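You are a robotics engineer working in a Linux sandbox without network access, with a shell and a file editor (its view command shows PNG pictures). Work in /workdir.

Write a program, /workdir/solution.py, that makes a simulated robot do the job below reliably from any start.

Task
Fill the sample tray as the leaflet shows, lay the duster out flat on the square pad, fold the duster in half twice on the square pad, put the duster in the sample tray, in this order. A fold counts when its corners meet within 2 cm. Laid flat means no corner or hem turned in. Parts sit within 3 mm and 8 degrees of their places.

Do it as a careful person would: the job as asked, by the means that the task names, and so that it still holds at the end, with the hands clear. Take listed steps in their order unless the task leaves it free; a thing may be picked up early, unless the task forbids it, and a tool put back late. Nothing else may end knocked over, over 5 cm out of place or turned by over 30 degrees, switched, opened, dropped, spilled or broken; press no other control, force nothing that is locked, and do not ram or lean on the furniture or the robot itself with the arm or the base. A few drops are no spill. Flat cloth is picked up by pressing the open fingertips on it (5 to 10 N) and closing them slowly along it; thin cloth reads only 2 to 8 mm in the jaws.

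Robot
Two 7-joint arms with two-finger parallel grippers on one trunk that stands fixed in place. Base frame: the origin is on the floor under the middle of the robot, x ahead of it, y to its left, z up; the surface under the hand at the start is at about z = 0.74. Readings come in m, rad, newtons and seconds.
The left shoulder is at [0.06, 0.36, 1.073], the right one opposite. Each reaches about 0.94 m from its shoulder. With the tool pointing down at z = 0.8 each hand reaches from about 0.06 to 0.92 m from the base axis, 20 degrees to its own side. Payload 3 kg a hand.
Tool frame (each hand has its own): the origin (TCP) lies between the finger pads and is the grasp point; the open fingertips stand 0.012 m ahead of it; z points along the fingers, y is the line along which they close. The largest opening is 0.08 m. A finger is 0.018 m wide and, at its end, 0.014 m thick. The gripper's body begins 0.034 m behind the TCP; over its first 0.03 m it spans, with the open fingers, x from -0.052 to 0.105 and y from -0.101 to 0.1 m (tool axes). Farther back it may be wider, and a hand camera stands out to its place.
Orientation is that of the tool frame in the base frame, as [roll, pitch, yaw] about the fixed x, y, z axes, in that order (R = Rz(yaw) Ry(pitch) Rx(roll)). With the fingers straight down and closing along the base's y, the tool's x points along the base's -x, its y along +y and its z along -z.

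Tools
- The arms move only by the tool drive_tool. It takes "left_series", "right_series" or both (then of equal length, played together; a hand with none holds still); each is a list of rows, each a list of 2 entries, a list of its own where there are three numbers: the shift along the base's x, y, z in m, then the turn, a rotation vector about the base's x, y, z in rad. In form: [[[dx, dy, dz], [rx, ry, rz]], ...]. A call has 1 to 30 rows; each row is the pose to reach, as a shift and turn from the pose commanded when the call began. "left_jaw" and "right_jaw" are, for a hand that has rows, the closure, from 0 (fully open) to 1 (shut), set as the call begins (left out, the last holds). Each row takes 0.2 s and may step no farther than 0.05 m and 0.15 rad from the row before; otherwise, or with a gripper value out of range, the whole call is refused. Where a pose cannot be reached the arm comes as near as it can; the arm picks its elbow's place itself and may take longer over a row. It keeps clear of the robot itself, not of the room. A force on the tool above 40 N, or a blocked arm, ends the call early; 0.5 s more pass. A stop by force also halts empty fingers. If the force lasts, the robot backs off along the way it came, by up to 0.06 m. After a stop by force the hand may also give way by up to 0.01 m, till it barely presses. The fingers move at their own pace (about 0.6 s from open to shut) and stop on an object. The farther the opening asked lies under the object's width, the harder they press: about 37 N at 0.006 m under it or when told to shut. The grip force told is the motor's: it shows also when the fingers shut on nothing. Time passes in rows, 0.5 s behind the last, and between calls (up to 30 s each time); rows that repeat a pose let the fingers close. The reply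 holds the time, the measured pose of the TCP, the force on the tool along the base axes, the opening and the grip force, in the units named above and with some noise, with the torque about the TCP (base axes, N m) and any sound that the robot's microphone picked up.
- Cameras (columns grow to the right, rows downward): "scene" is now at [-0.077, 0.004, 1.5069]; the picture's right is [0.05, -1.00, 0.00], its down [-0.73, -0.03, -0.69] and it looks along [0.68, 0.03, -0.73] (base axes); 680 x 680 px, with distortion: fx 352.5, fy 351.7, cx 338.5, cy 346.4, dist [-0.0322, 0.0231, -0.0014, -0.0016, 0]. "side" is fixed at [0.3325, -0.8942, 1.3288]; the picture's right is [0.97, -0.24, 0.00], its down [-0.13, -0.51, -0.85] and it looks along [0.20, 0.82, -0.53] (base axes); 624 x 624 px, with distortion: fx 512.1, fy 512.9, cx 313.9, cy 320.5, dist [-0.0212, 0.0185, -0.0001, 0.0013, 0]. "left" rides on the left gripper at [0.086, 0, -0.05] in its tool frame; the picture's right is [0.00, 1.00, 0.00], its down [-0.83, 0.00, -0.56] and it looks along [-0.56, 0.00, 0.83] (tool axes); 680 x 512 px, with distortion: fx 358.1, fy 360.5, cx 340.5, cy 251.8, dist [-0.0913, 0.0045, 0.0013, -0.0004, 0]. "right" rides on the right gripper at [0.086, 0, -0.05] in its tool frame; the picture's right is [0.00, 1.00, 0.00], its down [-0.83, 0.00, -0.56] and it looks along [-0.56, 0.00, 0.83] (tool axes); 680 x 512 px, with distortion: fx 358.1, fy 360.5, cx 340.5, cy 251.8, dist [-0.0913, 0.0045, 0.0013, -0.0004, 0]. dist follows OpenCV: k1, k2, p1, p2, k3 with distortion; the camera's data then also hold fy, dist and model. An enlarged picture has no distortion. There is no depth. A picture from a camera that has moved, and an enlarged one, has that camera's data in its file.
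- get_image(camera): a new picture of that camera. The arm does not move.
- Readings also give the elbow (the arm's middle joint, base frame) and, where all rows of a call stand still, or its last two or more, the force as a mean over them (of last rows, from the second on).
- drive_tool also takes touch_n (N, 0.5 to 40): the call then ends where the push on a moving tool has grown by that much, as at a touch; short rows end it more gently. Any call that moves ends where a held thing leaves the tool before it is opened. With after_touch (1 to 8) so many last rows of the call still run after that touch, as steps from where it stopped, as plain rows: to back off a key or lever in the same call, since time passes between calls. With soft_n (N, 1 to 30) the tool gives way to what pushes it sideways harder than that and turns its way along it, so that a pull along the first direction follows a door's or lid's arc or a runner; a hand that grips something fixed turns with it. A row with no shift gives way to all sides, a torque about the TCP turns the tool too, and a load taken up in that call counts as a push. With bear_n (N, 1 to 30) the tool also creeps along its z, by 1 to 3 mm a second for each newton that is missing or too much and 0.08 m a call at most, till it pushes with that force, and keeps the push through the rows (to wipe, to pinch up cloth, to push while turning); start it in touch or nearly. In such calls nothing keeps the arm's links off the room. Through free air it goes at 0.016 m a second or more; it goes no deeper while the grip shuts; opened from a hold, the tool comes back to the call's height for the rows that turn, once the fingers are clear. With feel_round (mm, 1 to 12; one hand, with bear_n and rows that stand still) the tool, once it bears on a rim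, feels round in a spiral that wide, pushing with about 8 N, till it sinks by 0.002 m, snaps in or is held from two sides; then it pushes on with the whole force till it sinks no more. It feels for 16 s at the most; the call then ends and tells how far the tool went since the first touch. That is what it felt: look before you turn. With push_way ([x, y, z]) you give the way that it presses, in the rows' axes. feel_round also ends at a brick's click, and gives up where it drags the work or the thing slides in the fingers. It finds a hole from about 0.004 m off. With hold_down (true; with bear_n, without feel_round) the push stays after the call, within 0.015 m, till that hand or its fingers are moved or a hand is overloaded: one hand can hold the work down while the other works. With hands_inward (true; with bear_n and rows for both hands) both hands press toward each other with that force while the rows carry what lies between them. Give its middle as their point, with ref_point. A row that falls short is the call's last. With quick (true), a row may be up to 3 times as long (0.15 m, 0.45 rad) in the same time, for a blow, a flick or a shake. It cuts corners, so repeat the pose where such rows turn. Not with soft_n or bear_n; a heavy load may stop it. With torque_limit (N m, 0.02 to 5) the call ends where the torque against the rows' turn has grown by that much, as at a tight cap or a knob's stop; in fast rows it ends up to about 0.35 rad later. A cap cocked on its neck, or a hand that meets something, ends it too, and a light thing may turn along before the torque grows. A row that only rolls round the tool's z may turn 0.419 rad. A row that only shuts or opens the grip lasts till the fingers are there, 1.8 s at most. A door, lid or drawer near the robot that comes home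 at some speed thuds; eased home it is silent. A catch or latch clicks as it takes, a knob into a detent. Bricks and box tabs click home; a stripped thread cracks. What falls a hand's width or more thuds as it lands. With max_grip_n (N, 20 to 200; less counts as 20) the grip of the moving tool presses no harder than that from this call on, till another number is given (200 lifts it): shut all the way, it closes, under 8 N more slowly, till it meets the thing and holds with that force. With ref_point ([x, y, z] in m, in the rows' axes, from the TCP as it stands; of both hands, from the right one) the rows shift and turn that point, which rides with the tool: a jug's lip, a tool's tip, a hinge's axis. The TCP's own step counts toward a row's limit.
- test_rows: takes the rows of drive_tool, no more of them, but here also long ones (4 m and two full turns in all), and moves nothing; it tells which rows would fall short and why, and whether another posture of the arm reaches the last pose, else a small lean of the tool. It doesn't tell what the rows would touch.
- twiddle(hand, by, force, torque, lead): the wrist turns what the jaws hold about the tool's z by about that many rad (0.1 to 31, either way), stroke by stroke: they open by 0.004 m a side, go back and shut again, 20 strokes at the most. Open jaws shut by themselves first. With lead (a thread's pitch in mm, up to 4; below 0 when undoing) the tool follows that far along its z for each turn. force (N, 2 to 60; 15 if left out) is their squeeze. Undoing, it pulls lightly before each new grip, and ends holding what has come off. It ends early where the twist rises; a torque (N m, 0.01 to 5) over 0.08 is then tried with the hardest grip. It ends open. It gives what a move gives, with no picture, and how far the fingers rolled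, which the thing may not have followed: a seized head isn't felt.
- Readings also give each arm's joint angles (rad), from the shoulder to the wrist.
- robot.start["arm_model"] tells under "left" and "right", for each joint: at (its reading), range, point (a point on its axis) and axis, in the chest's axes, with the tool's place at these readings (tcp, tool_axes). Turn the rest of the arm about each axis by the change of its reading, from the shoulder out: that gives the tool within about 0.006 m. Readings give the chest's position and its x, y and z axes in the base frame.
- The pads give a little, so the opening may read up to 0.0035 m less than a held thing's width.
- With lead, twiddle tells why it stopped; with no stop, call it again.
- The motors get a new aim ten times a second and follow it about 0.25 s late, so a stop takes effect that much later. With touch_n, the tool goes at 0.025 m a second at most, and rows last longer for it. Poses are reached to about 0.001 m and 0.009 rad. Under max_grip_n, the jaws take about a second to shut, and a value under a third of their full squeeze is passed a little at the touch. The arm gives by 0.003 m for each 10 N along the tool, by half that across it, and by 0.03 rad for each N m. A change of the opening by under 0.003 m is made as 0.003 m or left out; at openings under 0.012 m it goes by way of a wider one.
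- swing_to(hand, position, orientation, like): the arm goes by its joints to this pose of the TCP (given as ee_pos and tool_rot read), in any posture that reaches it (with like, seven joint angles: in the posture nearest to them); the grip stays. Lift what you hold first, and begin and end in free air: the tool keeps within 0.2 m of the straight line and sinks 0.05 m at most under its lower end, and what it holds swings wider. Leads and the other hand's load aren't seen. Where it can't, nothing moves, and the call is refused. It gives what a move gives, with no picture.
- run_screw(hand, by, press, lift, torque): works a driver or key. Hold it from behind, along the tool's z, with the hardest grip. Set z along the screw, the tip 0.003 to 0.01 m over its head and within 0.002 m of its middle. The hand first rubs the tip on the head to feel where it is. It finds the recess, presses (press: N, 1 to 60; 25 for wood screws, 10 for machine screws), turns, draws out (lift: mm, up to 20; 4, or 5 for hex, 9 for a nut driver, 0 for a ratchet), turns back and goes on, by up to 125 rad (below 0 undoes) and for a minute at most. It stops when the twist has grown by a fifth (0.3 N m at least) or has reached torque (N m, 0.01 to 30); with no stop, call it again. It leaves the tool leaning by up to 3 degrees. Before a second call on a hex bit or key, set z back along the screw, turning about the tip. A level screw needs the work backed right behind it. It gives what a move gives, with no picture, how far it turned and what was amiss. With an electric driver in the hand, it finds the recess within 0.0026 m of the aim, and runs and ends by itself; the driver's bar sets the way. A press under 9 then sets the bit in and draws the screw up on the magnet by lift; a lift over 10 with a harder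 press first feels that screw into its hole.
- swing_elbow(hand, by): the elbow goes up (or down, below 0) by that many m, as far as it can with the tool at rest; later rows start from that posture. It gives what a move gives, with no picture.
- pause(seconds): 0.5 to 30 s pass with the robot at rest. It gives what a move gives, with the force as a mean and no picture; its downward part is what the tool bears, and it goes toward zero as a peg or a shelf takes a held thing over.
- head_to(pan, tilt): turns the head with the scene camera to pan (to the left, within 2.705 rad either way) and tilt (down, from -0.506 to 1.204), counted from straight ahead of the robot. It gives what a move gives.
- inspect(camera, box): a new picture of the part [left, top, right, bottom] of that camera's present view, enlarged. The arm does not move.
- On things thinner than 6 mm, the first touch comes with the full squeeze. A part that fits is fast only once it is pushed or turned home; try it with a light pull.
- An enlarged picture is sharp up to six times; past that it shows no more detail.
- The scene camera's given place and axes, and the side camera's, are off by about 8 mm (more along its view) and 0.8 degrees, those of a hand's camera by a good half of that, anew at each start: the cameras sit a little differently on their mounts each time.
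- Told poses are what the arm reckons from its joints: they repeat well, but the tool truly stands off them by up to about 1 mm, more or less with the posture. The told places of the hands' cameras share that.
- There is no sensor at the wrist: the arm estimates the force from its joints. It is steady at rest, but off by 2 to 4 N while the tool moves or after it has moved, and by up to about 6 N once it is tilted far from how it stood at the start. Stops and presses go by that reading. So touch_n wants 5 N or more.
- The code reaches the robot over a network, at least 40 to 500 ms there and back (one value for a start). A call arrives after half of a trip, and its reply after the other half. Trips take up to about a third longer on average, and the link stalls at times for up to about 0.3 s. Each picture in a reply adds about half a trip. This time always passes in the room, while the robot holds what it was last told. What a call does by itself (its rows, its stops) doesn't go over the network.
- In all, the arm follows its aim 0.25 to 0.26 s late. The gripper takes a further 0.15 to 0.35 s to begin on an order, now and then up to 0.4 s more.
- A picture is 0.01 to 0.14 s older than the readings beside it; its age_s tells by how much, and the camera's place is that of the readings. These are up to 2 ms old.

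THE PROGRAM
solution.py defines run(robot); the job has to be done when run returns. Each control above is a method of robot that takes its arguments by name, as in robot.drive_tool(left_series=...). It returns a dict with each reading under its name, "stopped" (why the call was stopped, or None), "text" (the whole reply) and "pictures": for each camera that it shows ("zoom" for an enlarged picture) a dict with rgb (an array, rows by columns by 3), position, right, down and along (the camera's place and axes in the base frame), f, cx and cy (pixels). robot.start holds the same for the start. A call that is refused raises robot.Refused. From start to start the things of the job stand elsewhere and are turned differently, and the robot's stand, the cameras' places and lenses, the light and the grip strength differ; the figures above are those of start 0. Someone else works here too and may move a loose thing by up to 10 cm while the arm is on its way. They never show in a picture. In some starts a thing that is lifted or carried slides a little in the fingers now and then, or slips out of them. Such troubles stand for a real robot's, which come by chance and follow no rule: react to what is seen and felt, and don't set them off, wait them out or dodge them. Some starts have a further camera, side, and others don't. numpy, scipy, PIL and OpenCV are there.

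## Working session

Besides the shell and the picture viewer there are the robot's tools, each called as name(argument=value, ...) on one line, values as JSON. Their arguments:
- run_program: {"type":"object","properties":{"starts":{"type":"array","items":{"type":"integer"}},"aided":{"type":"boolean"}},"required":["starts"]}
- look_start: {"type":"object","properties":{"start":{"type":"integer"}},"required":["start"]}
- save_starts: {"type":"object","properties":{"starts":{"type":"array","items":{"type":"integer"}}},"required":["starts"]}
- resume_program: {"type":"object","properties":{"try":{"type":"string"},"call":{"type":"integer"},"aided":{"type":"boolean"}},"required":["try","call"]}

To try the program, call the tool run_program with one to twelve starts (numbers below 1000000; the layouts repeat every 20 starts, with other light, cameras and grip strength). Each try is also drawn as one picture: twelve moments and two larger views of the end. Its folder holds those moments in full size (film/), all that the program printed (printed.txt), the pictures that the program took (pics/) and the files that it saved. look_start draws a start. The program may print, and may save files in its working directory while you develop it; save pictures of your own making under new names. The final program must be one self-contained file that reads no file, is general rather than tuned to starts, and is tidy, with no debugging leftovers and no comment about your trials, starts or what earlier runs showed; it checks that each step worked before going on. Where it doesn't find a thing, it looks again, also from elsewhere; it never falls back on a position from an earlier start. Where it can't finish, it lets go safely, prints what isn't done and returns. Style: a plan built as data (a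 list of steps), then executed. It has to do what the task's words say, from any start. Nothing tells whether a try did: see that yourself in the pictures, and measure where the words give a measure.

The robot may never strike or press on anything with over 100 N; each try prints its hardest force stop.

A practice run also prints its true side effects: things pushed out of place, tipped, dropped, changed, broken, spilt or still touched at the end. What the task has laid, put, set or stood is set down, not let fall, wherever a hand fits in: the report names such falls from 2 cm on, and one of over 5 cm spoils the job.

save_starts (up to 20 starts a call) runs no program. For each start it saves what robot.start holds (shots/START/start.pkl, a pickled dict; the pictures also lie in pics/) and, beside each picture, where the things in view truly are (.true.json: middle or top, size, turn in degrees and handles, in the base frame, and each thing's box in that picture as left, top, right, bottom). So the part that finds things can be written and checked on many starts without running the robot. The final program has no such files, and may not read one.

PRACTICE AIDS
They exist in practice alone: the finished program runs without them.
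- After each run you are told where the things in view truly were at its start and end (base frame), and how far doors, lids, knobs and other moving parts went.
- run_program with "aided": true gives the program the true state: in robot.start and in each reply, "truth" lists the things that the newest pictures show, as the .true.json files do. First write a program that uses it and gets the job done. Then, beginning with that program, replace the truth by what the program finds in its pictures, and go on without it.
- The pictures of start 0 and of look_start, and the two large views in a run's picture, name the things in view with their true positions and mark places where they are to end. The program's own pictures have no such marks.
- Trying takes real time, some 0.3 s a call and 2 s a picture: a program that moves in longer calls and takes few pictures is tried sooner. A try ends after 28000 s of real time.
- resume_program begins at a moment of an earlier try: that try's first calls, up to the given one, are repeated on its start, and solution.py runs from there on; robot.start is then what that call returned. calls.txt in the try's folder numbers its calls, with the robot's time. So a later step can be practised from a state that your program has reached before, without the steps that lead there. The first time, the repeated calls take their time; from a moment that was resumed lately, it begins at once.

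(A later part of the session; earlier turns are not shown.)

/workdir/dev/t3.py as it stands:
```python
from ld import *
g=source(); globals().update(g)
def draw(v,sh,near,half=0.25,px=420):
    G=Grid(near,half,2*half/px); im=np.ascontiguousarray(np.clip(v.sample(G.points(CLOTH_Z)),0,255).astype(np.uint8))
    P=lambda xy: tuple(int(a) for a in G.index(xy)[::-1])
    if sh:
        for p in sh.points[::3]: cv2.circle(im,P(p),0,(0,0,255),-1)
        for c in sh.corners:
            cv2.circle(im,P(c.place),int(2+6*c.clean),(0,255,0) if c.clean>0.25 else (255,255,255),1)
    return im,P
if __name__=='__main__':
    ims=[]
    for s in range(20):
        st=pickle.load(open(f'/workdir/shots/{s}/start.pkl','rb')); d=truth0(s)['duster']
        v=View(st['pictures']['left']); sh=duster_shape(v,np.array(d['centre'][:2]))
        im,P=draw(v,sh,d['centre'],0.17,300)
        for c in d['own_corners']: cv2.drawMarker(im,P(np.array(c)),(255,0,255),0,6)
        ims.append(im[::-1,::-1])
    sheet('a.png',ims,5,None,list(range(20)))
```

```bash
cd /workdir; cat src/b_see.py src/c_things.py src/d_survey.py
```

```text
# ---------------------------------------------------------------- seeing shapes

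# The part of a circle that counts, as seen from the camera.
NEAR_HALF, WHOLE, FAR_HALF = -1, 0, 1


def lab(rgb):
    """Lightness and the two colour axes, on one scale."""
    return cv2.cvtColor(np.clip(rgb, 0, 255).astype(np.float32) / 255, cv2.COLOR_RGB2Lab)


def edge_field(image, blur=1.0, full=2.0):
    """Edges as complex numbers: the angle is twice the gradient's, the size rises to 1 with contrast."""
    smooth = cv2.GaussianBlur(lab(image), (0, 0), blur)
    slope = cv2.Sobel(smooth, cv2.CV_32F, 0, 1) / 8 + 1j * cv2.Sobel(smooth, cv2.CV_32F, 1, 0) / 8
    field = (slope ** 2).sum(-1)
    return field / (np.abs(field) + full ** 2)


def circle_votes(field, radius, facing=(0, 0)):
    """For each cell, how well a circle round it (or its half that faces a way) lies on edges: 1 at best."""
    reach = int(radius + 3)
    offset = np.arange(-reach, reach + 1)[:, None] + 1j * np.arange(-reach, reach + 1)
    weight = np.exp(-0.5 * ((np.abs(offset) - radius) / 0.8) ** 2)
    if np.any(facing):
        weight *= np.cos(np.angle(offset) - bearing(facing)) > -0.15
    kernel = weight / weight.sum() * np.exp(2j * np.angle(offset))
    return sum(cv2.filter2D(np.float32(part(field)), -1, np.float32(part(kernel)), borderType=cv2.BORDER_CONSTANT)
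               for part in (np.real, np.imag))


def peak(values):
    return np.array(np.unravel_index(np.argmax(values), values.shape))


def edge_points(view, points, normals, z, span):
    """The sharpest edge within span of each point, along its normal, and its contrast."""
    offsets = np.linspace(-span, span, 41)
    strips = lab(view.sample(at_height(points[:, None] + normals[:, None] * offsets[:, None], z)))
    slope = np.linalg.norm(ndimage.gaussian_filter1d(strips, 2.0, axis=1, order=1), axis=-1)
    rows, best = np.arange(len(points)), slope[:, 1:-1].argmax(1) + 1
    before, top, after = (slope[rows, best + i] for i in (-1, 0, 1))
    fine = np.clip(0.5 * (after - before) / np.maximum(2 * top - before - after, 1e-6), -1, 1)
    contrast = np.linalg.norm(strips[:, :4].mean(1) - strips[:, -4:].mean(1), axis=-1)
    return points + normals * (offsets[best] + fine * span / 20)[:, None], contrast


def fine_peak(values):
    """The place of the highest value, to a fraction of a cell."""
    top = np.clip(peak(values), 1, np.array(values.shape) - 2)
    before, after = (np.array([values[tuple(top + way * step)] for step in np.eye(2, dtype=int)]) for way in (-1, 1))
    return top + np.clip(0.5 * (after - before) / np.maximum(2 * values[tuple(top)] - before - after, 1e-6), -0.5, 0.5)


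def fit_circle(view, middle, z, radius, span=0.0012):
    """Middle and radius of the circle near the given one, and the share of its edge that fits."""
    normals = heading(np.linspace(0, 2 * np.pi, 90, endpoint=False)).T
    circle = np.array([*middle[:2], radius])
    for _ in range(2):
        edge, _ = edge_points(view, circle[:2] + normals * circle[2], normals, z, span)
        fit = optimize.least_squares(lambda c: np.linalg.norm(edge - c[:2], axis=1) - c[2], circle,
                                     loss="cauchy", f_scale=span / 6, x_scale=0.001)
        circle = fit.x
    return circle[:2], circle[2], float(np.mean(np.abs(fit.fun) < span / 4))


def find_circle(view, near, z, radius, reach, half=WHOLE, cell=0.0004):
    """The middle of the best circle of that radius within reach of a place, and its votes."""
    grid = Grid(near, reach + radius + 4 * cell, cell)
    points = grid.points(z)
    field = edge_field(view.sample(points), full=1.2) * view.shows(points)
    votes = circle_votes(field, radius / cell, half * (near[:2] - view.position[:2]))
    votes[np.linalg.norm(points[..., :2] - near[:2], axis=-1) > reach] = 0
    return grid.place(fine_peak(votes)), float(votes.max())



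# ---------------------------------------------------------------- the things of the job

Kind = namedtuple("Kind", "name radius rim height grip ring row pitch")
REFLECTOR = Kind("reflector", radius=0.0188, rim=0.0287, height=0.029, grip=0.026, ring=0.0202, row=-0.076, pitch=0.052)
LENS = Kind("lens", radius=0.0134, rim=0.018, height=0.021, grip=0.0228, ring=0.0171, row=-0.135, pitch=0.044)
KINDS = (REFLECTOR, LENS)
Part = namedtuple("Part", "name kind hole colour")

# The leaflet's steps after the bare tray, each row from the tray's right to its left.
LEAFLET_STEPS = (
    (REFLECTOR, ("copper", "white", "black", "gold", "silver")),
    (LENS, ("purple", "pink", "blue", "green", "yellow", "red")),
)
HUES = {"copper": 50, "gold": 77, "purple": 312, "pink": 355, "blue": 290, "green": 144, "yellow": 90, "red": 34}
PARTS = tuple(Part(f"{colour} {kind.name}", kind, (kind.row, kind.pitch * (i - (len(row) - 1) / 2)), colour)
              for kind, row in LEAFLET_STEPS for i, colour in enumerate(row))

TRAY_HALF = np.array([0.168, 0.135])
BAY_MIDDLE, BAY_HALF = np.array([0.0665, 0.0]), np.array([0.0965, 0.130])
TRAY_FLOOR_Z, TRAY_PLATE_Z, TRAY_WALL_Z = TABLE_Z + 0.005, TABLE_Z + 0.012, TABLE_Z + 0.028
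RING_Z = TRAY_PLATE_Z + 0.0007
PAD_HALF, PAD_Z = 0.168, TABLE_Z + 0.002
LEAFLET_DEPTH, LEAFLET_WIDTH, LEAFLET_HEIGHT = 0.193, 0.42, 0.265
SQUARE = np.array([[-1.0, -1.0], [1.0, -1.0], [1.0, 1.0], [-1.0, 1.0]])
WORK_MIDDLE, WORK_HALF = np.array([0.62, -0.05]), np.array([0.45, 0.75])

# A pixel, the place in a thing's frame that it shows, and which of that place's two coordinates are known.
Mark = namedtuple("Mark", "pixel place known")


def outline(corners, count, closed=True):
    """Points along the sides of an anticlockwise polygon, with their outward normals."""
    ends = np.roll(corners, -1, 0) if closed else corners[1:]
    along = np.linspace(0.04, 0.96, count)[:, None]
    points = np.concatenate([a + (b - a) * along for a, b in zip(corners, ends)])
    return points, np.concatenate([np.tile(-normal(unit(b - a)), (count, 1)) for a, b in zip(corners, ends)])


def shifted_map(values, cells):
    shift = np.float32([[1, 0, -cells[1]], [0, 1, -cells[0]]])
    return cv2.warpAffine(values, shift, values.shape[::-1], flags=cv2.INTER_NEAREST)


def best_frame(grid, yaws, score):
    """The frame (x, y, yaw) with the highest score; score gives a map for each yaw."""
    top, cell, yaw = max(((values.max(), tuple(peak(values)), yaw) for yaw in yaws for values in [score(yaw)]))
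    return np.array([*grid.place(cell), yaw]), float(top)


def spot_tray(view):
    """The tray's frame, by its row of coloured rings, or None."""
    grid = Grid(WORK_MIDDLE, WORK_HALF, 0.003)
    points = grid.points(RING_Z)
    colour = lab(view.sample(points)) * view.shows(points)[..., None]
    chroma = ndimage.gaussian_filter(colour[..., 1] + 1j * colour[..., 2], 3.0)
    coloured = [part for part in PARTS if part.colour in HUES]
    turned = [chroma * np.exp(-1j * np.radians(HUES[part.colour])) for part in coloured]
    likeness = [np.float32(np.clip(c.real - np.abs(c.imag), -8, 12)) for c in turned]

    def score(yaw):
        return sum(shifted_map(values, placed(part.hole, (0, 0, yaw)) / grid.cell)
                   for part, values in zip(coloured, likeness)) / len(coloured)

    frame, top = best_frame(grid, np.radians(np.arange(-90, 91, 3)), score)
    return frame if top > 6 else None


def match_holes(view, near, half=WHOLE):
    """The tray's frame within about 0.12 m of a guess, by the pattern of its rings, or None."""
    grid = Grid(near, 0.26, 0.0015)
    points = grid.points(RING_Z)
    field = edge_field(view.sample(points)) * view.shows(points)
    facing = half * (placed((REFLECTOR.row, 0.0), near) - view.position[:2])
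    votes = {kind: cv2.GaussianBlur(circle_votes(field, kind.ring / grid.cell, facing).clip(0, 0.5), (0, 0), 1.0)
             for kind in KINDS}

    def score(yaw):
        return sum(shifted_map(votes[part.kind], placed(part.hole, (0, 0, yaw)) / grid.cell)
                   for part in PARTS) / len(PARTS)

    frame, top = best_frame(grid, near[2] + np.radians(np.arange(-24, 24.1, 1.0)), score)
    return frame if top > 0.17 else None


def spot_pad(view, middle=WORK_MIDDLE, half=WORK_HALF, least=9):
    """The pad's frame, as a pale square on the darker table, or None."""
    grid = Grid(middle, half, 0.004)
    points = grid.points(PAD_Z)
    light = cv2.GaussianBlur(lab(view.sample(points))[..., 0], (0, 0), 1.0)
    light[~view.shows(points)] = np.nan
    edge, normals = outline(SQUARE * PAD_HALF, 9)

    def score(yaw):
        inner, outer = (placed(edge + normals * side, (0, 0, yaw)) / grid.cell for side in (-0.009, 0.009))
        return sum(np.nan_to_num(np.clip(shifted_map(light, a) - shifted_map(light, b), -15, 15))
                   for a, b in zip(inner, outer)) / len(edge)

    frame, top = best_frame(grid, np.radians(np.arange(-45, 45, 3)), score)
    return frame if top > least else None


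def spot_leaflet(view, middle=WORK_MIDDLE + [0.15, 0], half=WORK_HALF * 0.8, high=1.0):
    """The frame of the middle of the leaflet's lower edge, as a pale leaning board (its lower share high), or None."""
    light = cv2.GaussianBlur(lab(view.rgb)[..., 0], (0, 0), 0.8)
    length = np.hypot(LEAFLET_DEPTH, LEAFLET_HEIGHT)
    corners = np.array([[high, 0.5], [0, 0.5], [0, -0.5], [high, -0.5], [high, 0.5]]) * [length, LEAFLET_WIDTH]
    edge, normals = outline(corners if high == 1 else corners[:4], 10, closed=False)
    weight = np.where(edge[:, 0] < 0.08, 3.0, 1.0)

    def search(grid, yaws, side):
        def lightness(board, yaw):
            spots = at_height(placed(board * [LEAFLET_DEPTH / length, 1], (0, 0, yaw)),
                              TABLE_Z + 0.003 + board[:, 0] * LEAFLET_HEIGHT / length)
            return view.sample(grid.points(0.0).reshape(-1, 1, 3) + spots, light)

        def score(yaw):
            step = lightness(edge - normals * side, yaw) - lightness(edge + normals * side, yaw)
            return (np.clip(step, -15, 15) @ weight / weight.sum()).reshape(grid.shape)

        return best_frame(grid, yaws, score)

    frame, _ = search(Grid(middle, half, 0.008), np.radians(np.arange(-32, 33, 4)), 0.009)
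    frame, top = search(Grid(frame, 0.02, 0.002), frame[2] + np.radians(np.arange(-4, 4.1, 0.5)), 0.005)
    return frame if top > 7 else None


def see_rings(view, near):
    """The tray's rings that show, as marks."""
    tray, marks = match_holes(view, near), []
    for part in PARTS if tray is not None else ():
        middle = placed(part.hole, tray)
        if view.shows(at_height(middle, RING_Z), 15):
            middle, votes = find_circle(view, middle, RING_Z, part.kind.ring, 0.005)
            middle, radius, share = fit_circle(view, middle, RING_Z, part.kind.ring)
            if votes > 0.15 and share > 0.6 and abs(radius - part.kind.ring) < 0.0015:
                marks.append(Mark(view.project(at_height(middle, RING_Z)), part.hole, (1, 1)))
    return marks


def see_pad_edges(view, near):
    """The ends of those of the pad's edges that show, as marks."""
    pad, marks = spot_pad(view, near, 0.33, least=6), []
    for i in range(4) if pad is not None else ():
        side = SQUARE[[i - 1, i]] * PAD_HALF
        points, normals = outline(placed(side, pad), 60, closed=False)
        for span in (0.014, 0.005):
            edge, contrast = edge_points(view, points, normals, PAD_Z, span)
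            edge = edge[(contrast > 12) & view.shows(at_height(edge, PAD_Z), 15)]
            if len(edge) < 20:
                break
            middle, along = fit_line(edge, 0.001)
            points = middle + np.outer((edge - middle) @ along, along)
            normals = normals[:len(points)]
        else:
            marks += [Mark(view.project(at_height(end, PAD_Z)), side[0], side[0] == side[1]) for end in points[[0, -1]]]
    return marks


def fit_line(points, slack):
    """A point on the line that most of the points follow, and its direction."""
    half = len(points) // 2
    gaps = [np.abs((points - a) @ normal(unit(b - a))) for a, b in zip(points[:half], points[half:])]
    close = points[min(gaps, key=lambda gap: np.minimum(gap, slack).sum()) < slack]
    return close.mean(0), np.linalg.svd(close - close.mean(0))[2][0]


def crossing(first, second):
    return first[0] + first[1] * np.linalg.lstsq(
        np.column_stack([first[1], -second[1]]), second[0] - first[0], rcond=None)[0][0]


def calibrate(sightings, frame, z):
    """A camera's mount error and a thing's frame, from pictures with their marks, or None."""
    sightings = [(picture, Mark(*map(np.array, zip(*marks)))) for picture, marks in sightings]

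    def misfit(x):
        return np.concatenate([
            (within(x[6:], View(picture, x[:6]).on_plane(marks.pixel, z)) - marks.place)[marks.known > 0]
            for picture, marks in sightings] + [x[:6] * 0.02])

    fit = optimize.least_squares(misfit, np.r_[np.zeros(6), frame], loss="soft_l1", f_scale=0.0005, x_scale=0.001)
    return (fit.x[:6], fit.x[6:]) if np.percentile(np.abs(fit.fun), 80) < 0.0013 else None

# ---------------------------------------------------------------- getting one's bearings

class Job:
    """The robot and what it has found out so far."""

    def __init__(self, robot):
        self.body = Body(robot)
        self.tray = self.pad = self.leaflet = self.duster = self.held = None
        self.loose, self.rest_joints = {}, {}
        self.seated = set()


def rise(job, hands, z):
    """Lift those of the hands that are under z straight up."""
    low = {hand: [job.body.pose(hand).level(z)] for hand in hands if job.body.pose(hand).position[2] < z - 0.005}
    if low:
        job.body.drive(low)


def resting_pose(hand):
    position = [0.38, OUTWARD[hand] * 0.60, 1.03]
    return Pose(position, -OUTWARD[hand] * 0.7)


def park(job, *hands):
    """Take hands to their resting poses, each arm in the posture it first had there."""
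    body = job.body
    away = [hand for hand in hands if distance(body.pose(hand).position, resting_pose(hand).position) > 0.02]
    if away:
        rise(job, away, 0.87)
        body.drive({hand: [resting_pose(hand)] for hand in away}, opening=MAX_OPENING)
    for hand in hands:
        pose, joints = resting_pose(hand), job.rest_joints.setdefault(hand, body.joints(hand))
        if distance(body.joints(hand), joints) > 0.2:
            body.call("swing_to", hand=hand, position=pose.position.tolist(),
                      orientation=pose.rotation.as_euler("xyz").tolist(), like=joints)


def unwind(job, slack):
    """Park the arms whose joints have crept round, as they do when a hand goes in circles."""
    park(job, *(hand for hand in HANDS if abs(job.body.joints(hand)[2]) > slack))


def look_from(job, hand, pose):
    if not job.body.move(hand, pose, opening=MAX_OPENING):
        raise Trouble(f"the {hand} camera cannot get to its viewpoint")
    return job.body.view(hand)


def find_furniture(job):
    """Find the tray, the pad and the leaflet roughly, with the head's camera."""
    park(job, *HANDS)
    for pan, tilt in ((0.0, 0.87), (-0.3, 0.8), (0.3, 0.8), (0.0, 1.0)):
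        job.body.call("head_to", pan=pan, tilt=tilt)
        view = job.body.view("scene")
        found = spot_tray(view), spot_pad(view), spot_leaflet(view)
        if all(frame is not None for frame in found):
            job.tray, job.pad, job.leaflet = found
            return
    raise Trouble("the tray, the pad and the leaflet are not all in sight")


def sight_marks(job, hand, see, frame, z, viewpoints):
    """Look at a thing from several sides, which tells both its frame and how the hand's camera sits."""
    sightings = []
    for target, height, yaw, slant in viewpoints:
        view = look_from(job, hand, looking_pose(at_height(placed(target, frame), z), height, yaw, slant))
        marks = see(view, frame)
        if len(marks) >= 4:
            sightings.append((view.picture, marks))
    fit = calibrate(sightings, frame, z) if len(sightings) >= 3 else None
    if fit is None:
        raise Trouble(f"the views of the {hand} camera do not agree")
    job.body.camera_error[hand] = fit[0]
    return fit[1]


def measure_pad(job):
    park(job, "right")
    job.pad = sight_marks(job, "left", see_pad_edges, job.pad, PAD_Z, (
        ((0.0, 0.12), 0.38, 0.9, 0.15), ((0.05, 0.0), 0.38, 0.0, 0.15),
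        ((-0.08, -0.03), 0.36, -1.5, 0.15), ((0.10, -0.03), 0.36, -1.5, 0.15)))


def measure_tray(job):
    park(job, "left")
    job.tray = sight_marks(job, "right", see_rings, job.tray, RING_Z, (
        ((-0.105, 0.0), 0.25, -1.1, 0.2), ((-0.09, 0.06), 0.22, 0.0, 0.25), ((-0.09, -0.07), 0.22, 0.0, 0.25),
        ((-0.09, 0.0), 0.22, 1.5, 0.25)))


def follow_tray(job):
    """Measure the tray again by its rings, in case it has moved; gives the view."""
    for yaw in (0.0, 0.8, -0.8):
        rise(job, ["right"], TABLE_Z + 0.12)
        view = look_from(job, "right", looking_pose(at_height(placed((-0.1, 0.0), job.tray), RING_Z), 0.26, yaw, 0.3))
        frame = match_holes(view, job.tray, NEAR_HALF)
        found = {part: find_circle(view, placed(part.hole, frame), RING_Z, part.kind.ring, 0.005, NEAR_HALF)
                 for part in (PARTS if frame is not None else ())}
        rings = {part: place for part, (place, votes) in found.items() if votes > 0.75}
        if len(rings) >= 7:
            def misfit(tray):
                return np.concatenate([placed(part.hole, tray) - place for part, place in rings.items()])

            job.tray = optimize.least_squares(misfit, frame, loss="cauchy", f_scale=0.0005, x_scale=0.001).x
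            print('  NOTE tray', job.tray, [(round(1000 * distance(p, placed(k.hole, job.tray)), 1), round(v, 2)) for k, (p, v) in found.items()])
            return view
    find_furniture(job)
    raise Trouble("the tray was not where it had been")


def measure_leaflet(job):
    """Look at the leaflet's lower edge, which the hand has to keep clear of."""
    for half, height in ((0.05, 0.34), (0.14, 0.38)):
        view = look_from(job, "right", looking_pose(at_height(job.leaflet, TABLE_Z), height, 0.0, 0.5))
        frame = spot_leaflet(view, job.leaflet, half, high=0.4)
        if frame is not None:
            job.leaflet = frame
            return
    raise Trouble("the leaflet is not where it was")
```

```bash
cd /workdir; cat dev/devlib.py dev/e14.py dev/e12.py dev/mk.sh dev/rs.sh; python dev/rel.py '061*' | cut -c1-220
```

```text
# ======================= development only =======================
import os, pickle, time, traceback
_print = print
_log = []; _T0=time.time(); CAP=4200; SKIP=False
def print(*a):
    s = ' '.join(str(x) for x in a)
    with open('log.txt', 'a') as f: f.write(s + '\n')
np.set_printoptions(precision=4, suppress=True, linewidth=200)
_KNOWN = ('clock','left_','right_','chest','head pan','left joints','right joints','taken')
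class Spy:
    def __init__(s, robot):
        s._r = robot; s.start = robot.start; s.Refused = robot.Refused; s.n = 0; s.truth = robot.start.get('truth'); s.last=dict(robot.start); s.npic=0
    def __getattr__(s, name):
        f = getattr(s._r, name)
        def g(**k):
            if time.time()-_T0>CAP: raise SystemError('real time cap')
            try: r = f(**k)
            except s.Refused as e:
                print('   REFUSED', name, e); raise
            s.n += 1
            s.last.update({a:b for a,b in r.items() if a!='pictures'})
            if r.get('truth'): s.truth = r['truth']
            extra = [l.split('; the commanded')[0] for l in r['text'].split('\n') if not l.startswith(_KNOWN) and 'times; it has' not in l and 'stops so far' not in l]
            hs = [h for h in HANDS if h + '_series' in k]
            opts = {a: (round(b,3) if isinstance(b,float) else b) for a, b in k.items() if 'series' not in a}
            line = f"   [{s.n}] t={s.last['clock']} {name} {opts}"
            if name != 'test_rows':
                for h in hs: line += f" {h[0].upper()}x{len(k[h+'_series'])} {r[h+'_ee_pos']} F{r[h+'_wrist_force']} o={r[h+'_opening']}/{r[h+'_finger_force']}"
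            for c, p in r.get('pictures', {}).items():
                pickle.dump(dict(p, rgb=cv2.imencode('.png', p['rgb'])[1], cam=k.get('camera'), truth=s.truth), open(f'p{s.n:03d}.pkl', 'wb'))
            print(line, *extra)
            if hs or name.startswith('swing'): open('joints.txt','a').write(f"{s.n} "+' | '.join(f"{r[h+'_joint angles']} e{r[h+'_elbow']} p{r[h+'_ee_pos']} r{r[h+'_tool_rot']}" for h in HANDS)+'\n')
            return r
        return g
    def thing(s, name, key=None):
        for t in s.truth or []:
            if t['name'] == name and (key is None or key in t): return t
    def cloth(s, tag=''):
        t = s.thing('duster')
        if t:
            c = np.array(t['own_corners'])
            print('  TRUE', tag, 'open', t['lies_open'], 'top', t['top_z'], 'z', [int(round((q[2]-0.74)*1000)) for q in c], 'd', [int(round(1000*distance(c[i], c[j]))) for i, j in ((0,1),(1,2),(2,3),(3,0),(0,2),(1,3))], f'h{1000*max(distance(a[:2],b[:2]) for a in c for b in c):.0f}', t['own_corners'])
        return t
    def seen(s, shape):
        if shape: print(f'  SHAPE [{s.n}] t={s.last["clock"]:.0f} {shape.spread:.3f}', 'size', (shape.half*2000).round().astype(int), 'sides', (shape.sides*1000).round().astype(int), 'clean', [round(t.clean, 1) for t in shape.tips], f'n{shape.notch*1000:.0f}', shape.frame.round(3))
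        s.cloth()
def dev(fn):
    def run(robot):
        t0 = time.time()
        try: fn(Spy(robot))
        except Exception:
            print(traceback.format_exc()); _print('EXC', traceback.format_exc()[-300:])
        print('real', time.time() - t0)
    return run

def variant(options):
    for i in range(99):
        try: os.mkdir(f'/tmp/var/{i}'); break
        except FileExistsError: pass
    print('NOTE variant', i, options[i % len(options)], os.getcwd(), time.strftime('%T')); return options[i % len(options)]
def peeks(job,hand,corner,yaw,slants=(.25,.65)):
    for slant in slants:
        p=looking_pose(at_height(corner,0.75),.2+slant*.04,nearest_angle(yaw,easy_yaw(hand,corner)),slant); e=eased(hand,p) or p
        if clearance(job,e,.08,None)<0.005: print('  NOTE no room',hand,slant); continue
        ok=job.body.move(hand,e,opening=0.08); job.body.close_up(hand,at_height(corner,0.75),0.04); print('  ZOOM',job.body.robot.n,ok,e.lean-p.lean,corner)
    rise(job,[hand],TABLE_Z+.2)
measures=lambda shape,size,slack=0: abs(2*shape.half-size).max()<.035
def hooked(step):
    def act(job):
        try: step.action(job)
        finally:
            if step.action is measure_pad: print('frames',job.tray,job.pad,job.leaflet,job.body.camera_error)
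        if step.action is fold_once: park(job,'right'); peeks(job,'left',job.duster.tips[2].place,-2.36,(.25,)); peeks(job,'left',job.duster.tips[1].place,-3.3,(.3,))
        if step.action is fold_twice: peeks(job,'left',job.duster.tips[2].place,-2.36)
        if step.action is settle: peeks(job,'right',job.duster.tips[2].place,3.2); peeks(job,'right',job.duster.tips[2].place,-1.57,(.3,))
    return act
@dev
def run(robot):
    global CAP; CAP=2300
    job=Job(robot); acts={s.action:hooked(s) for s in PLAN}
    plan=[s._replace(action=acts[s.action],back_to=acts.get(s.back_to)) for s in PLAN]
    plan=[s for s in plan if 'seat' not in s.name and 'parts' not in s.name and 'filled' not in s.name]
    undone=execute(plan,job); print('NOTE undone',[s.name for s in undone]); park(job,*HANDS)
def corners(job,cam,idx):
    for i in idx:
        job.body.close_up(cam,at_height(job.duster.tips[i].place,0.75),0.045); print('  ZOOM',job.body.robot.n,i)
def hooked(step):
    def act(job):
        try: step.action(job)
        finally:
            if step.action is measure_pad: print('frames',job.tray,job.pad,job.leaflet,job.body.camera_error)
        if step.action is fold_once: corners(job,'left',(1,2))
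        if step.action is fold_twice: corners(job,'left',(2,))
        if step.action is settle: corners(job,'right',(2,))
    return act
@dev
def run(robot):
    job=Job(robot); acts={s.action:hooked(s) for s in PLAN}
    plan=[s._replace(action=acts[s.action],back_to=acts.get(s.back_to)) for s in PLAN]
    if SKIP: plan=[s for s in plan if 'seat' not in s.name and 'parts' not in s.name]
    undone=execute(plan,job); print('NOTE undone',[s.name for s in undone]); park(job,*HANDS)
#!/bin/bash
cat "$@" > /workdir/solution.py
#!/bin/bash
# rs.sh "run_dirs" experiment.py
cd /workdir; rm -rf /tmp/var; mkdir -p /tmp/var; chmod 777 /tmp/var; python dev/ctx.py $1 > /tmp/ctx.py; cat src/*.py dev/devlib.py dev/xlib.py /tmp/ctx.py $2 > solution.py; python -c "import solution"; date +%T
== 061_start60
  flat 112 F sides 265 261 264 266 diag 373 373 z 13 14 10 7
   pinched F sides 265 255 242 248 diag 362 352 z 13 14 14 33
   AHEAD right [2. 2.] [0.7124 0.0959] 
   ahead S (112,10,z13/95) (121,-7,z14/85) len 265,248
   AHEAD left [-4. -3.] [0.711  0.3555] 
   ahead S (112,9,z13/95) (121,-6,z14/85) len 265,250
   opened S (0,3,z9/10) (-3,-4,z14/17) len 266,259
   swept S (-1,0,z3/5) (-2,-3,z12/14) len 266,263
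    S (0,0,z5/6) (-1,-3,z13/15) len 266,263
   pinched S (0,0,z6/8) (-10,1,z23/25) len 257,257
   AHEAD left [-3. -8.] [0.7125 0.3507] 
   ahead S (0,0,z5/7) (-26,-8,z103/111) len 139,128
   opened P h22 d22 (-10,-3,3) (8,3,6) (12,3,3) (-10,-2,5)
   swept P h22 d22 (-10,-3,3) (8,3,6) (11,3,3) (-10,-2,5)
    P h22 d22 (-10,-3,3) (8,2,6) (11,3,4) (-10,-2,5)
   pinched P h22 d22 (-10,-3,3) (8,3,6) (11,4,4) (-10,-3,5)
   carried P h20 d20 (-8,-2,6) (7,2,9) (9,4,7) (-9,-4,8)
    P h20 d20 (-8,-3,6) (8,1,9) (10,5,7) (-8,-4,8)
    P h20 d20 (-8,-3,6) (9,2,8) (9,5,6) (-9,-4,8)
== 061_start61
  flat 246 F sides 266 259 266 265 diag 378 369 z 9 10 3 3
   pinched F sides 261 262 253 235 diag 363 352 z 17 9 3 13
   AHEAD right [1. 0.] [0.6488 0.0972] 
   ahead S (-122,5,z89/9) (-117,-11,z80/3) len 246,262
   AHEAD left [-6.  3.] [0.6428 0.3589] 
   ahead S (-122,5,z89/9) (-117,-11,z80/3) len 246,262
   opened S (-24,10,z43/11) (-28,-11,z28/3) len 241,262
   swept S (14,1,z12/8) (2,-10,z21/3) len 251,262
    S (14,1,z14/8) (-2,-7,z19/3) len 254,262
   pinched S (25,-7,z27/10) (-2,-8,z19/3) len 248,250
   AHEAD left [-5. -4.] [0.6455 0.354 ] 
   ahead S (28,2,z109/90) (-2,-8,z19/3) len 121,134
   opened P h25 d28 (7,8,19) (-14,-6,25) (2,2,3) (4,-4,16)
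   swept P h18 d20 (7,4,15) (-11,5,7) (0,-2,3) (3,-7,15)
    P h22 d22 (6,5,15) (-11,4,13) (-1,-2,3) (7,-8,13)
   pinched P h22 d22 (5,5,12) (-11,4,11) (-1,-1,3) (8,-8,12)
   carried P h17 d17 (2,7,15) (-8,-2,16) (-2,1,6) (8,-5,14)
    P h16 d16 (3,6,16) (-8,-3,17) (-3,1,6) (8,-5,14)
    P h18 d18 (2,7,13) (-8,-3,14) (-4,1,6) (10,-5,12)
== 061_start62
  flat 199 F sides 255 265 264 268 diag 369 375 z 13 14 10 3
   pinched F sides 245 265 252 254 diag 358 361 z 21 14 9 19
   AHEAD right [-2.  3.] [ 0.6846 -0.0045] 
   ahead S (-96,0,z90/14) (-117,7,z89/9) len 259,265
   AHEAD left [ 0. -3.] [0.6831 0.2562] 
   ahead S (-96,1,z90/14) (-117,7,z89/9) len 260,265
   opened S (-7,-2,z15/14) (-9,0,z20/8) len 263,265
   swept S (-9,1,z5/13) (-3,1,z17/7) len 265,265
    S (-8,1,z4/13) (-4,-1,z16/7) len 266,264
   pinched S (-8,2,z4/13) (-1,2,z24/4) len 257,257
   AHEAD left [-4. -6.] [0.685  0.2518] 
   ahead S (-9,2,z4/13) (6,7,z103/94) len 130,136
   opened P h25 d48 (-9,10,4) (0,8,13) (5,-12,44) (4,-6,48)
   swept P h17 d18 (-11,-2,4) (1,-4,8) (6,-4,9) (3,8,10)
    P h18 d18 (-11,-2,4) (1,-4,6) (7,-4,7) (3,8,6)
   pinched P h18 d18 (-11,-1,4) (1,-4,6) (7,-4,7) (3,8,6)
   carried P h20 d20 (-10,-2,8) (1,0,10) (9,-7,10) (0,8,15)
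    P h20 d20 (-10,-2,8) (1,0,9) (9,-6,9) (1,8,13)
    P h21 d21 (-10,-2,8) (0,0,8) (10,-6,8) (0,8,11)
== 061_start63
  flat 230 F sides 264 260 260 263 diag 376 365 z 3 4 6 6
   pinched F sides 256 243 251 263 diag 363 354 z 3 12 17 6
   AHEAD right [-4.  2.] [ 0.7007 -0.054 ] 
   ahead S (123,10,z3/82) (118,-5,z6/88) len 263,248
   AHEAD left [-5. -1.] [0.7085 0.2078] 
   ahead S (123,10,z3/82) (118,-5,z6/88) len 263,248
   opened S (6,5,z3/18) (19,2,z6/28) len 263,261
   swept S (-3,5,z3/14) (-7,1,z3/20) len 265,261
    S (1,4,z3/17) (1,1,z3/21) len 263,260
   pinched S (1,3,z3/16) (-4,4,z7/39) len 251,252
   AHEAD left [-3. -7.] [0.7124 0.2015] 
   ahead S (1,3,z3/16) (-16,-25,z83/120) len 136,105
   opened P h31 d49 (1,5,3) (3,1,13) (3,12,15) (-7,-17,46)
   swept P h16 d31 (-4,2,3) (0,-2,9) (8,5,6) (-4,-6,32)
    P h13 d25 (-6,2,3) (0,-2,6) (6,6,3) (0,-5,25)
   pinched P h15 d25 (-7,2,3) (-1,-3,6) (7,6,3) (0,-6,24)
   carried P h15 d24 (-7,1,6) (-3,-4,15) (6,8,6) (5,-4,26)
    P h16 d25 (-8,-1,6) (-3,-4,13) (5,9,6) (7,-5,25)
    P h19 d22 (-10,0,6) (-4,-3,12) (8,5,6) (6,-1,21)
== 061_start65
== 061_start67
  flat 91 F sides 257 266 248 260 diag 367 362 z 15 3 9 15
   pinched F sides 246 244 230 259 diag 352 341 z 15 18 31 15
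   AHEAD right [3. 0.] [ 0.7593 -0.0048] 
   ahead S (115,-14,z15/88) (95,-3,z15/103) len 259,248
   AHEAD left [-8. -6.] [0.7477 0.2543] 
   ahead S (115,-14,z15/87) (95,-3,z15/103) len 259,248
   opened S (28,-14,z13/37) (-2,-6,z13/18) len 260,253
   swept S (-4,-8,z11/18) (-2,-7,z12/16) len 260,259
    S (-2,-7,z10/15) (-2,-11,z8/10) len 257,261
   pinched S (-5,-3,z22/23) (-2,-11,z8/10) len 249,257
   AHEAD left [-6. -4.] [0.7513 0.256 ] 
   ahead S (-7,-2,z105/104) (-2,-11,z8/10) len 119,128
   opened P h22 d45 (-4,-9,49) (4,-4,42) (1,12,10) (-2,1,7)
   swept P h22 d23 (3,8,9) (5,5,6) (-2,-1,8) (-5,-13,6)
    P h23 d23 (2,8,6) (5,6,3) (-2,0,5) (-5,-14,5)
   pinched P h23 d23 (2,9,6) (4,6,3) (-2,-1,5) (-6,-13,5)
   carried P h18 d18 (6,1,10) (3,6,10) (-4,2,11) (-5,-10,9)
    P h19 d19 (6,1,10) (3,7,10) (-4,3,11) (-6,-10,9)
    P h20 d20 (7,1,8) (4,7,7) (-4,3,9) (-6,-10,8)
== 061_start69
  flat 194 F sides 263 264 260 263 diag 371 371 z 4 11 13 3
   pinched F sides 248 266 248 251 diag 358 359 z 29 11 11 12
   AHEAD right [-1. -1.] [ 0.6468 -0.1094] 
   ahead S (-110,4,z95/11) (-121,-10,z82/12) len 252,266
   AHEAD left [ 0. -6.] [0.6496 0.1511] 
   ahead S (-110,4,z95/11) (-122,-10,z82/12) len 252,266
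   opened S (0,3,z12/11) (-18,-2,z20/4) len 260,265
   swept S (9,1,z10/7) (-1,-2,z21/3) len 262,265
    S (8,1,z12/8) (2,-2,z16/3) len 262,265
   pinched S (-4,-9,z18/15) (3,-2,z16/3) len 254,246
   AHEAD left [-9. -6.] [0.6519 0.1494] 
   ahead S (17,7,z98/96) (3,-2,z16/3) len 117,127
   opened P h21 d55 (8,-4,52) (-4,-12,54) (-4,9,3) (-1,7,17)
   swept P h18 d25 (6,10,20) (2,-2,19) (-6,-4,3) (-2,-4,14)
    P h20 d22 (5,11,13) (1,-3,12) (-8,-4,3) (3,-5,8)
   Could not fold the duster in half again: the corners do not meet. 
  flat 390 F sides 262 267 258 263 diag 377 366 z 4 8 3 3
   pinched F sides 262 259 235 255 diag 366 349 z 4 8 12 6
   AHEAD right [-1.  0.] [ 0.6493 -0.1085] 
   ahead S (129,-35,z4/83) (121,1,z8/87) len 262,226
   AHEAD left [-2. -5.] [0.6506 0.1504] 
   ahead S (129,-35,z4/83) (120,1,z8/87) len 262,226
   opened S (8,-7,z5/22) (12,0,z8/30) len 261,254
   swept S (-5,-5,z5/16) (-16,2,z4/10) len 261,254
    S (-3,-5,z4/17) (-16,3,z4/9) len 262,254
   Could not fold the duster in half: the corners do not meet. 
== 061_start70
== 061_start71
  flat 103 F sides 266 260 266 257 diag 371 371 z 15 13 6 4
   pinched F sides 266 246 248 248 diag 356 357 z 15 13 24 11
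   AHEAD right [5. 4.] [ 0.717  -0.1531] 
   ahead S (120,14,z15/84) (110,-2,z13/93) len 266,250
   AHEAD left [-1. -3.] [0.7066 0.1058] 
   ahead S (120,14,z15/84) (110,-2,z13/93) len 266,250
   opened S (5,-1,z13/16) (3,-4,z13/15) len 266,263
   swept S (4,-3,z11/10) (2,-3,z9/10) len 266,266
    S (3,-3,z12/11) (1,-3,z12/14) len 265,265
   pinched S (3,0,z12/11) (-13,5,z17/23) len 257,260
   AHEAD left [-6. -4.] [0.704 0.107] 
   ahead S (3,0,z12/11) (-31,10,z102/96) len 123,128
   opened P h17 d17 (4,-5,7) (-9,1,12) (6,9,13) (-1,-5,7)
   swept P h16 d17 (2,-5,7) (-2,2,14) (4,9,13) (-3,-5,7)
    P h17 d17 (1,-6,6) (1,2,11) (3,9,11) (-4,-6,7)
   pinched P h15 d16 (2,-5,8) (0,2,12) (2,9,12) (-4,-5,7)
   carried P h11 d13 (4,-1,12) (0,-2,15) (-2,7,17) (-2,-4,11)
    P h12 d14 (4,-1,12) (1,-2,15) (-3,8,17) (-1,-4,11)
    P h12 d13 (3,-1,11) (2,-2,13) (-3,8,14) (-2,-4,10)
== 061_start73
  flat 191 F sides 261 260 268 262 diag 372 371 z 10 17 3 6
   pinched F sides 261 250 244 253 diag 359 353 z 10 17 19 8
   AHEAD right [-3.  0.] [0.7202 0.093 ] 
   ahead S (124,-20,z10/82) (112,-2,z17/88) len 261,244
   AHEAD left [-1. -8.] [0.7327 0.3489] 
   ahead S (124,-20,z10/82) (112,-2,z17/88) len 261,244
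   opened S (-2,-5,z7/20) (1,-3,z16/19) len 260,258
   swept S (-4,0,z7/9) (1,-2,z12/15) len 262,264
    S (-4,-2,z6/12) (1,-2,z13/15) len 262,262
   pinched S (-10,1,z6/16) (1,-3,z13/15) len 251,254
   AHEAD left [-5. -4.] [0.7293 0.3555] 
   ahead S (-14,-2,z86/94) (1,-3,z13/15) len 130,129
   opened P h24 d41 (1,-14,47) (-3,7,12) (-4,9,15) (5,-3,46)
   swept P h14 d17 (1,3,14) (-3,-6,5) (-5,-3,6) (6,5,14)
    P h15 d17 (2,2,13) (-4,-6,5) (-4,-2,6) (6,6,13)
   pinched P h16 d17 (3,3,11) (-5,-5,4) (-6,-3,5) (7,5,11)
   carried P h11 d14 (4,-3,19) (-4,-2,11) (-4,-2,13) (4,6,20)
    P h11 d13 (5,-2,18) (-4,-2,11) (-5,-2,12) (3,6,19)
    P h11 d13 (5,-2,15) (-4,-2,9) (-5,-2,10) (3,6,15)
== 061_start76
  flat 89 F sides 263 266 256 263 diag 366 375 z 10 9 13 5
   pinched F sides 262 237 230 251 diag 338 354 z 10 10 42 16
   AHEAD right [-3.  6.] [ 0.6835 -0.0534] 
   ahead S (98,5,z10/90) (90,-10,z10/100) len 261,246
   AHEAD left [-4. -4.] [0.6791 0.2012] 
   ahead S (98,5,z10/90) (90,-10,z10/100) len 261,246
   opened S (23,13,z10/28) (2,3,z9/8) len 262,254
   swept S (-18,10,z7/12) (2,5,z4/3) len 262,257
    S (-17,10,z6/11) (2,5,z4/3) len 263,258
   pinched S (-18,11,z6/10) (6,3,z3/6) len 256,250
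   AHEAD left [-4. -4.] [0.6962 0.1922] 
   ahead S (-18,10,z6/10) (7,4,z88/86) len 140,136
   opened P h40 d42 (-20,11,6) (10,-16,17) (8,3,19) (0,1,5)
   swept P h41 d42 (-19,11,6) (11,-17,13) (9,4,15) (0,1,5)
    P h42 d42 (-20,12,6) (12,-16,11) (8,4,16) (0,2,3)
   pinched P h42 d42 (-19,13,6) (10,-17,11) (8,3,16) (0,2,3)
   carried P h52 d52 (-20,14,11) (16,-24,15) (4,5,20) (0,5,11)
    P h56 d56 (-22,14,11) (18,-25,11) (5,5,21) (-1,5,10)
    P h55 d55 (-21,14,10) (18,-25,11) (5,5,19) (-1,5,9)
== 061_start78
```

```bash
cd /workdir; cat dev/sum.sh dev/looks.py dev/ctxlog.sh; ls runs | tail -14; for s in 65 70 78; do echo == $s; grep -B3 "cannot get down" runs/061_start$s/log.txt | cut -c1-330 | head -12; done
```

```text
#!/bin/bash
cd /workdir; for d in runs/$1*; do echo "== ${d#runs/} real $(grep ^real $d/log.txt | cut -c6-9) trails $(grep -c 'DO trail' $d/log.txt) lays $(grep -c 'DO lay' $d/log.txt) smooth $(grep -cE 'DO (comb|brush|iron)' $d/log.txt) swings $(grep -c swing_to $d/log.txt)" $(grep -E "^STEP (lay|fold|put)" $d/log.txt | sed -E 's/STEP (lay|fold|put).* ([0-9]+)/\1\2/'); grep -E "Could not|Laying the|Error|NOTE (no room|clings)" $d/log.txt | sort | uniq -c | cut -c4-130; done
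import sys,re
from t3 import *
def errs(d):
    for l in open(d+'/log.txt'):
        if l.startswith('frames'):
            m=re.findall(r"'(left|right)': array\(\[([^\]]*)\]",l)
            return {h:np.array([float(x) for x in v.split(',')]) for h,v in m}
def looks(d,half=0.24,px=300):
    E=errs(d); out=[]; L=open(d+'/log.txt').read().split('\n'); last=None; on=False
    pad=np.array(truth0(int(d.split('start')[1]))['square pad']['top'][:2])
    for l in L:
        if l.startswith('frames'): on=True
        m=re.match(r"\s+\[(\d+)\].*(get_image|inspect) \{'camera': '(left|right)'",l)
        if m and on:
            p=load(f'{d}/p{int(m[1]):03d}.pkl'); v=View(p,E[m[3]]); t=thing(p,'duster')
            c=np.array(t['centre'][:2]) if t else pad
            sh=duster_shape(v,c); im,P=draw(v,sh,c,half,px)
            if t:
                for q in t['own_corners']: cv2.drawMarker(im,P(np.array(q)),(255,0,255),0,6)
            out.append((im[::-1,::-1],f"{d.split('start')[1]}:{m[1]}{m[3][0]} {t['lies_open'] if t else ''} {sh.spread if sh else 0:.2f}"))
    return out
if __name__=='__main__':
    n=int(sys.argv[2]); px=int(sys.argv[3]); ims=[];lb=[]
    for s in sys.argv[4:]:
        o=looks(f'/workdir/runs/{sys.argv[1]}_start{s}',px=px)
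        o=o[:n] if n>0 else o[n:]
        o+=[(np.zeros((px,px,3)),'')]*(abs(n)-len(o))
        ims+=[a for a,b in o]; lb+=[b for a,b in o]
    sheet('a.png',ims,abs(n),None,lb)
#!/bin/bash
# ctxlog.sh rundir regex before after [nth]
n=$(grep -n -E "$2" /workdir/runs/$1/log.txt | sed -n "${5:-1}p" | cut -d: -f1); sed -n "$((n-$3)),$((n+$4))p" /workdir/runs/$1/log.txt | sed -E "s/'(left|right)_jaw'/j/g; s/drive_tool //; s/^ +//; s/\[\[.*//; s/\(the readings.*//; s/stopped in row/STOP/; s/the force on the tool changed by as much as was asked/touch/; s/get_image \{'camera': /IMG /; s/t=[0-9.]+ //; s/\{\} //; s/(\.[0-9]{4})[0-9]+/\1/g" | cut -c1-${W:-170}
059_start9
060_start9
061_start60
061_start61
061_start62
061_start63
061_start65
061_start67
061_start69
061_start70
061_start71
061_start73
061_start76
061_start78
== 65
   [120] t=242.1 drive_tool {'right_jaw': 0.0} Rx10 [0.4295, 0.1745, 0.9515] F[-1.1, 3.8, -1.2] o=0.08/0.1
   [121] t=242.1 get_image {'camera': 'right'}
   [122] t=243.9 drive_tool {'right_jaw': 0.562} Rx6 [0.4271, 0.2492, 0.8918] F[-0.8, 1.8, 0.6] o=0.0349/0.0 right hand out of reach, approached as far as the arm can: row 3 (row 3: the arm would meet the other arm; short by 0.021 m and 0.052 rad)
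Laying the duster out: the hands cannot get down to the duster
--
   [214] t=438.1 drive_tool {'right_jaw': 0.0} Rx10 [0.4309, 0.1725, 0.9518] F[-2.0, 3.9, 1.6] o=0.08/0.0
   [215] t=438.1 get_image {'camera': 'right'}
   [216] t=439.4 drive_tool {'right_jaw': 0.562} Rx5 [0.4288, 0.2405, 0.878] F[-0.3, 2.8, -0.4] o=0.0352/0.1 right hand out of reach, approached as far as the arm can: row 3 (row 3: the arm would meet the other arm; short by 0.019 m and 0.035 rad)
Laying the duster out: the hands cannot get down to the duster
--
   [265] t=545.5 drive_tool {'right_jaw': 0.0} Rx10 [0.432, 0.1737, 0.9518] F[0.1, 3.2, 1.3] o=0.08/0.0
   [266] t=545.5 get_image {'camera': 'right'}
== 70
   [147] t=340.1 drive_tool {'right_jaw': 0.0} Rx10 [0.4299, 0.1364, 0.9525] F[1.4, 1.7, -1.8] o=0.0797/0.1
   [148] t=340.1 get_image {'camera': 'right'}
   [149] t=342.2 drive_tool {'right_jaw': 0.562} Rx4 [0.4506, 0.2259, 0.8188] F[0.9, 0.6, 0.1] o=0.0355/0.2 right hand out of reach, approached as far as the arm can: row 4 (row 4: the arm would meet the other arm; short by 0.017 m and 0.017 rad)
Laying the duster out: the hands cannot get down to the duster
--
   [210] t=478.4 drive_tool {'right_jaw': 0.0} Rx10 [0.4295, 0.1343, 0.9517] F[-0.9, 2.5, -3.0] o=0.0799/0.0
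   [211] t=478.4 get_image {'camera': 'right'}
   [212] t=480.1 drive_tool {'right_jaw': 0.562} Rx5 [0.4572, 0.2229, 0.8584] F[-0.3, 0.1, 0.1] o=0.0346/0.2 right hand out of reach, approached as far as the arm can: row 4 (row 4: the arm would meet the other arm; short by 0.034 m and 0.087 rad)
Laying the duster out: the hands cannot get down to the duster
--
   [257] t=572.2 drive_tool {'right_jaw': 0.0} Rx17 [0.4294, 0.1369, 0.9524] F[-0.4, 0.3, -2.0] o=0.0799/0.0
   [258] t=572.2 get_image {'camera': 'right'}
== 78
   [204] t=495.7 drive_tool {'right_jaw': 0.0} Rx10 [0.4965, 0.1745, 0.9522] F[-0.8, -1.1, 0.0] o=0.08/0.0
   [205] t=495.7 get_image {'camera': 'right'}
   [206] t=497.9 drive_tool {'right_jaw': 0.562} Rx5 [0.4761, 0.2713, 0.8604] F[-0.5, -1.1, -1.5] o=0.0348/0.1 right hand out of reach, approached as far as the arm can: row 4 (row 4: the arm would meet the other arm; short by 0.038 m and 0.07 rad)
Laying the duster out: the hands cannot get down to the duster
```

```bash
cd /workdir; dev/sum.sh 061; grep -E "^(117|118|119|120|122) " runs/061_start65/joints.txt | cut -c1-330; cd dev; python looks.py 061 14 135 65 70 78 61 63 73 62 69
```

```text
== 061_start60 real 1134 trails 1 lays 1 smooth 2 swings 4 lay23 fold112 fold145 put176
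== 061_start61 real 1770 trails 2 lays 3 smooth 6 swings 10 lay23 fold246 fold279 put310
   1   NOTE clings left 0.05333333333333334
== 061_start62 real 1929 trails 4 lays 2 smooth 2 swings 8 lay22 fold199 fold232 put263
   1   NOTE clings left 0.044444444444444446
== 061_start63 real 1844 trails 3 lays 3 smooth 4 swings 7 lay23 fold230 fold263 put292
   1 Laying the duster out: the pinch did not take the cloth
== 061_start65 real 2311 trails 11 lays 3 smooth 0 swings 7 lay22
   1     if time.time()-_T0>CAP: raise SystemError('real time cap')
   1 Laying the duster out: the duster cannot be pinched where it lies
   4 Laying the duster out: the hands cannot get down to the duster
   1 Laying the duster out: the pinch did not take the cloth
   1 SystemError: real time cap
== 061_start67 real 985. trails 1 lays 1 smooth 1 swings 4 lay23 fold91 fold124 put153
== 061_start69 real 2303 trails 4 lays 4 smooth 9 swings 7 lay22 fold194 fold227 lay253 fold390 lay417
   1     if time.time()-_T0>CAP: raise SystemError('real time cap')
   1   NOTE clings left 0.035555555555555556
   1 Could not fold the duster in half again: the corners do not meet.
   1 Could not fold the duster in half: the corners do not meet.
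   1 Laying the duster out: the hands cannot get down to the duster
   1 SystemError: real time cap
== 061_start70 real 2303 trails 10 lays 3 smooth 0 swings 11 lay22
   1     if time.time()-_T0>CAP: raise SystemError('real time cap')
   5 Laying the duster out: the hands cannot get down to the duster
   1 SystemError: real time cap
== 061_start71 real 982. trails 1 lays 1 smooth 2 swings 6 lay23 fold103 fold139 put168
   1   NOTE clings left 0.12444444444444444
== 061_start73 real 1363 trails 3 lays 1 smooth 5 swings 4 lay23 fold191 fold224 put253
   2 Laying the duster out: the pinch did not take the cloth
== 061_start76 real 1139 trails 1 lays 1 smooth 1 swings 5 lay22 fold89 fold124 put155
== 061_start78 real 2300 trails 6 lays 7 smooth 5 swings 9 lay23
   1     if time.time()-_T0>CAP: raise SystemError('real time cap')
   1 Laying the duster out: the hands cannot get down to the duster
   1 SystemError: real time cap
117 [0.585, 0.286, -0.031, 2.782, 0.178, 0.075, -1.229] e[0.2018, 0.2691, 1.353] p[0.3795, 0.1804, 0.7692] r[-3.14, 0.004, 1.536] | [0.391, -0.318, -0.087, 2.765, -0.052, 0.689, -1.223] e[0.043, -0.3749, 1.3989] p[0.4199, -0.2454, 0.9499] r[-3.135, -0.003, -1.571]
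118 [0.707, -0.272, -0.031, 2.164, -0.01, 1.25, -0.895] e[0.057, 0.3659, 1.4001] p[0.4303, 0.0655, 1.1501] r[3.14, -0.001, 1.566] | [0.391, -0.318, -0.087, 2.765, -0.052, 0.689, -1.222] e[0.043, -0.3749, 1.3989] p[0.4198, -0.2453, 0.9499] r[-3.135, -0.003, -1.571]
119 [0.108, 0.274, -0.307, 2.716, 0.471, 0.182, -2.218] e[0.2231, 0.3669, 1.356] p[0.4291, 0.4768, 0.7848] r[3.14, 0.0, 1.574] | [0.391, -0.318, -0.087, 2.765, -0.052, 0.688, -1.223] e[0.044, -0.3738, 1.3991] p[0.4199, -0.2452, 0.95] r[-3.135, -0.003, -1.571]
120 [0.112, 0.274, -0.307, 2.716, 0.469, 0.182, -2.215] e[0.2231, 0.3669, 1.356] p[0.4299, 0.4762, 0.7851] r[3.14, 0.0, 1.574] | [0.815, 0.562, 0.229, 1.56, -0.255, 1.258, -0.435] e[0.209, -0.175, 1.297] p[0.4295, 0.1745, 0.9515] r[3.136, -0.246, -1.578]
122 [0.112, 0.274, -0.307, 2.716, 0.468, 0.183, -2.215] e[0.2231, 0.3669, 1.356] p[0.4297, 0.4762, 0.7851] r[3.14, 0.0, 1.574] | [0.892, 0.754, 0.202, 1.414, -0.243, 1.075, -0.159] e[0.22, -0.135, 1.2479] p[0.4271, 0.2492, 0.8918] r[-3.091, -0.096, -1.813]
```

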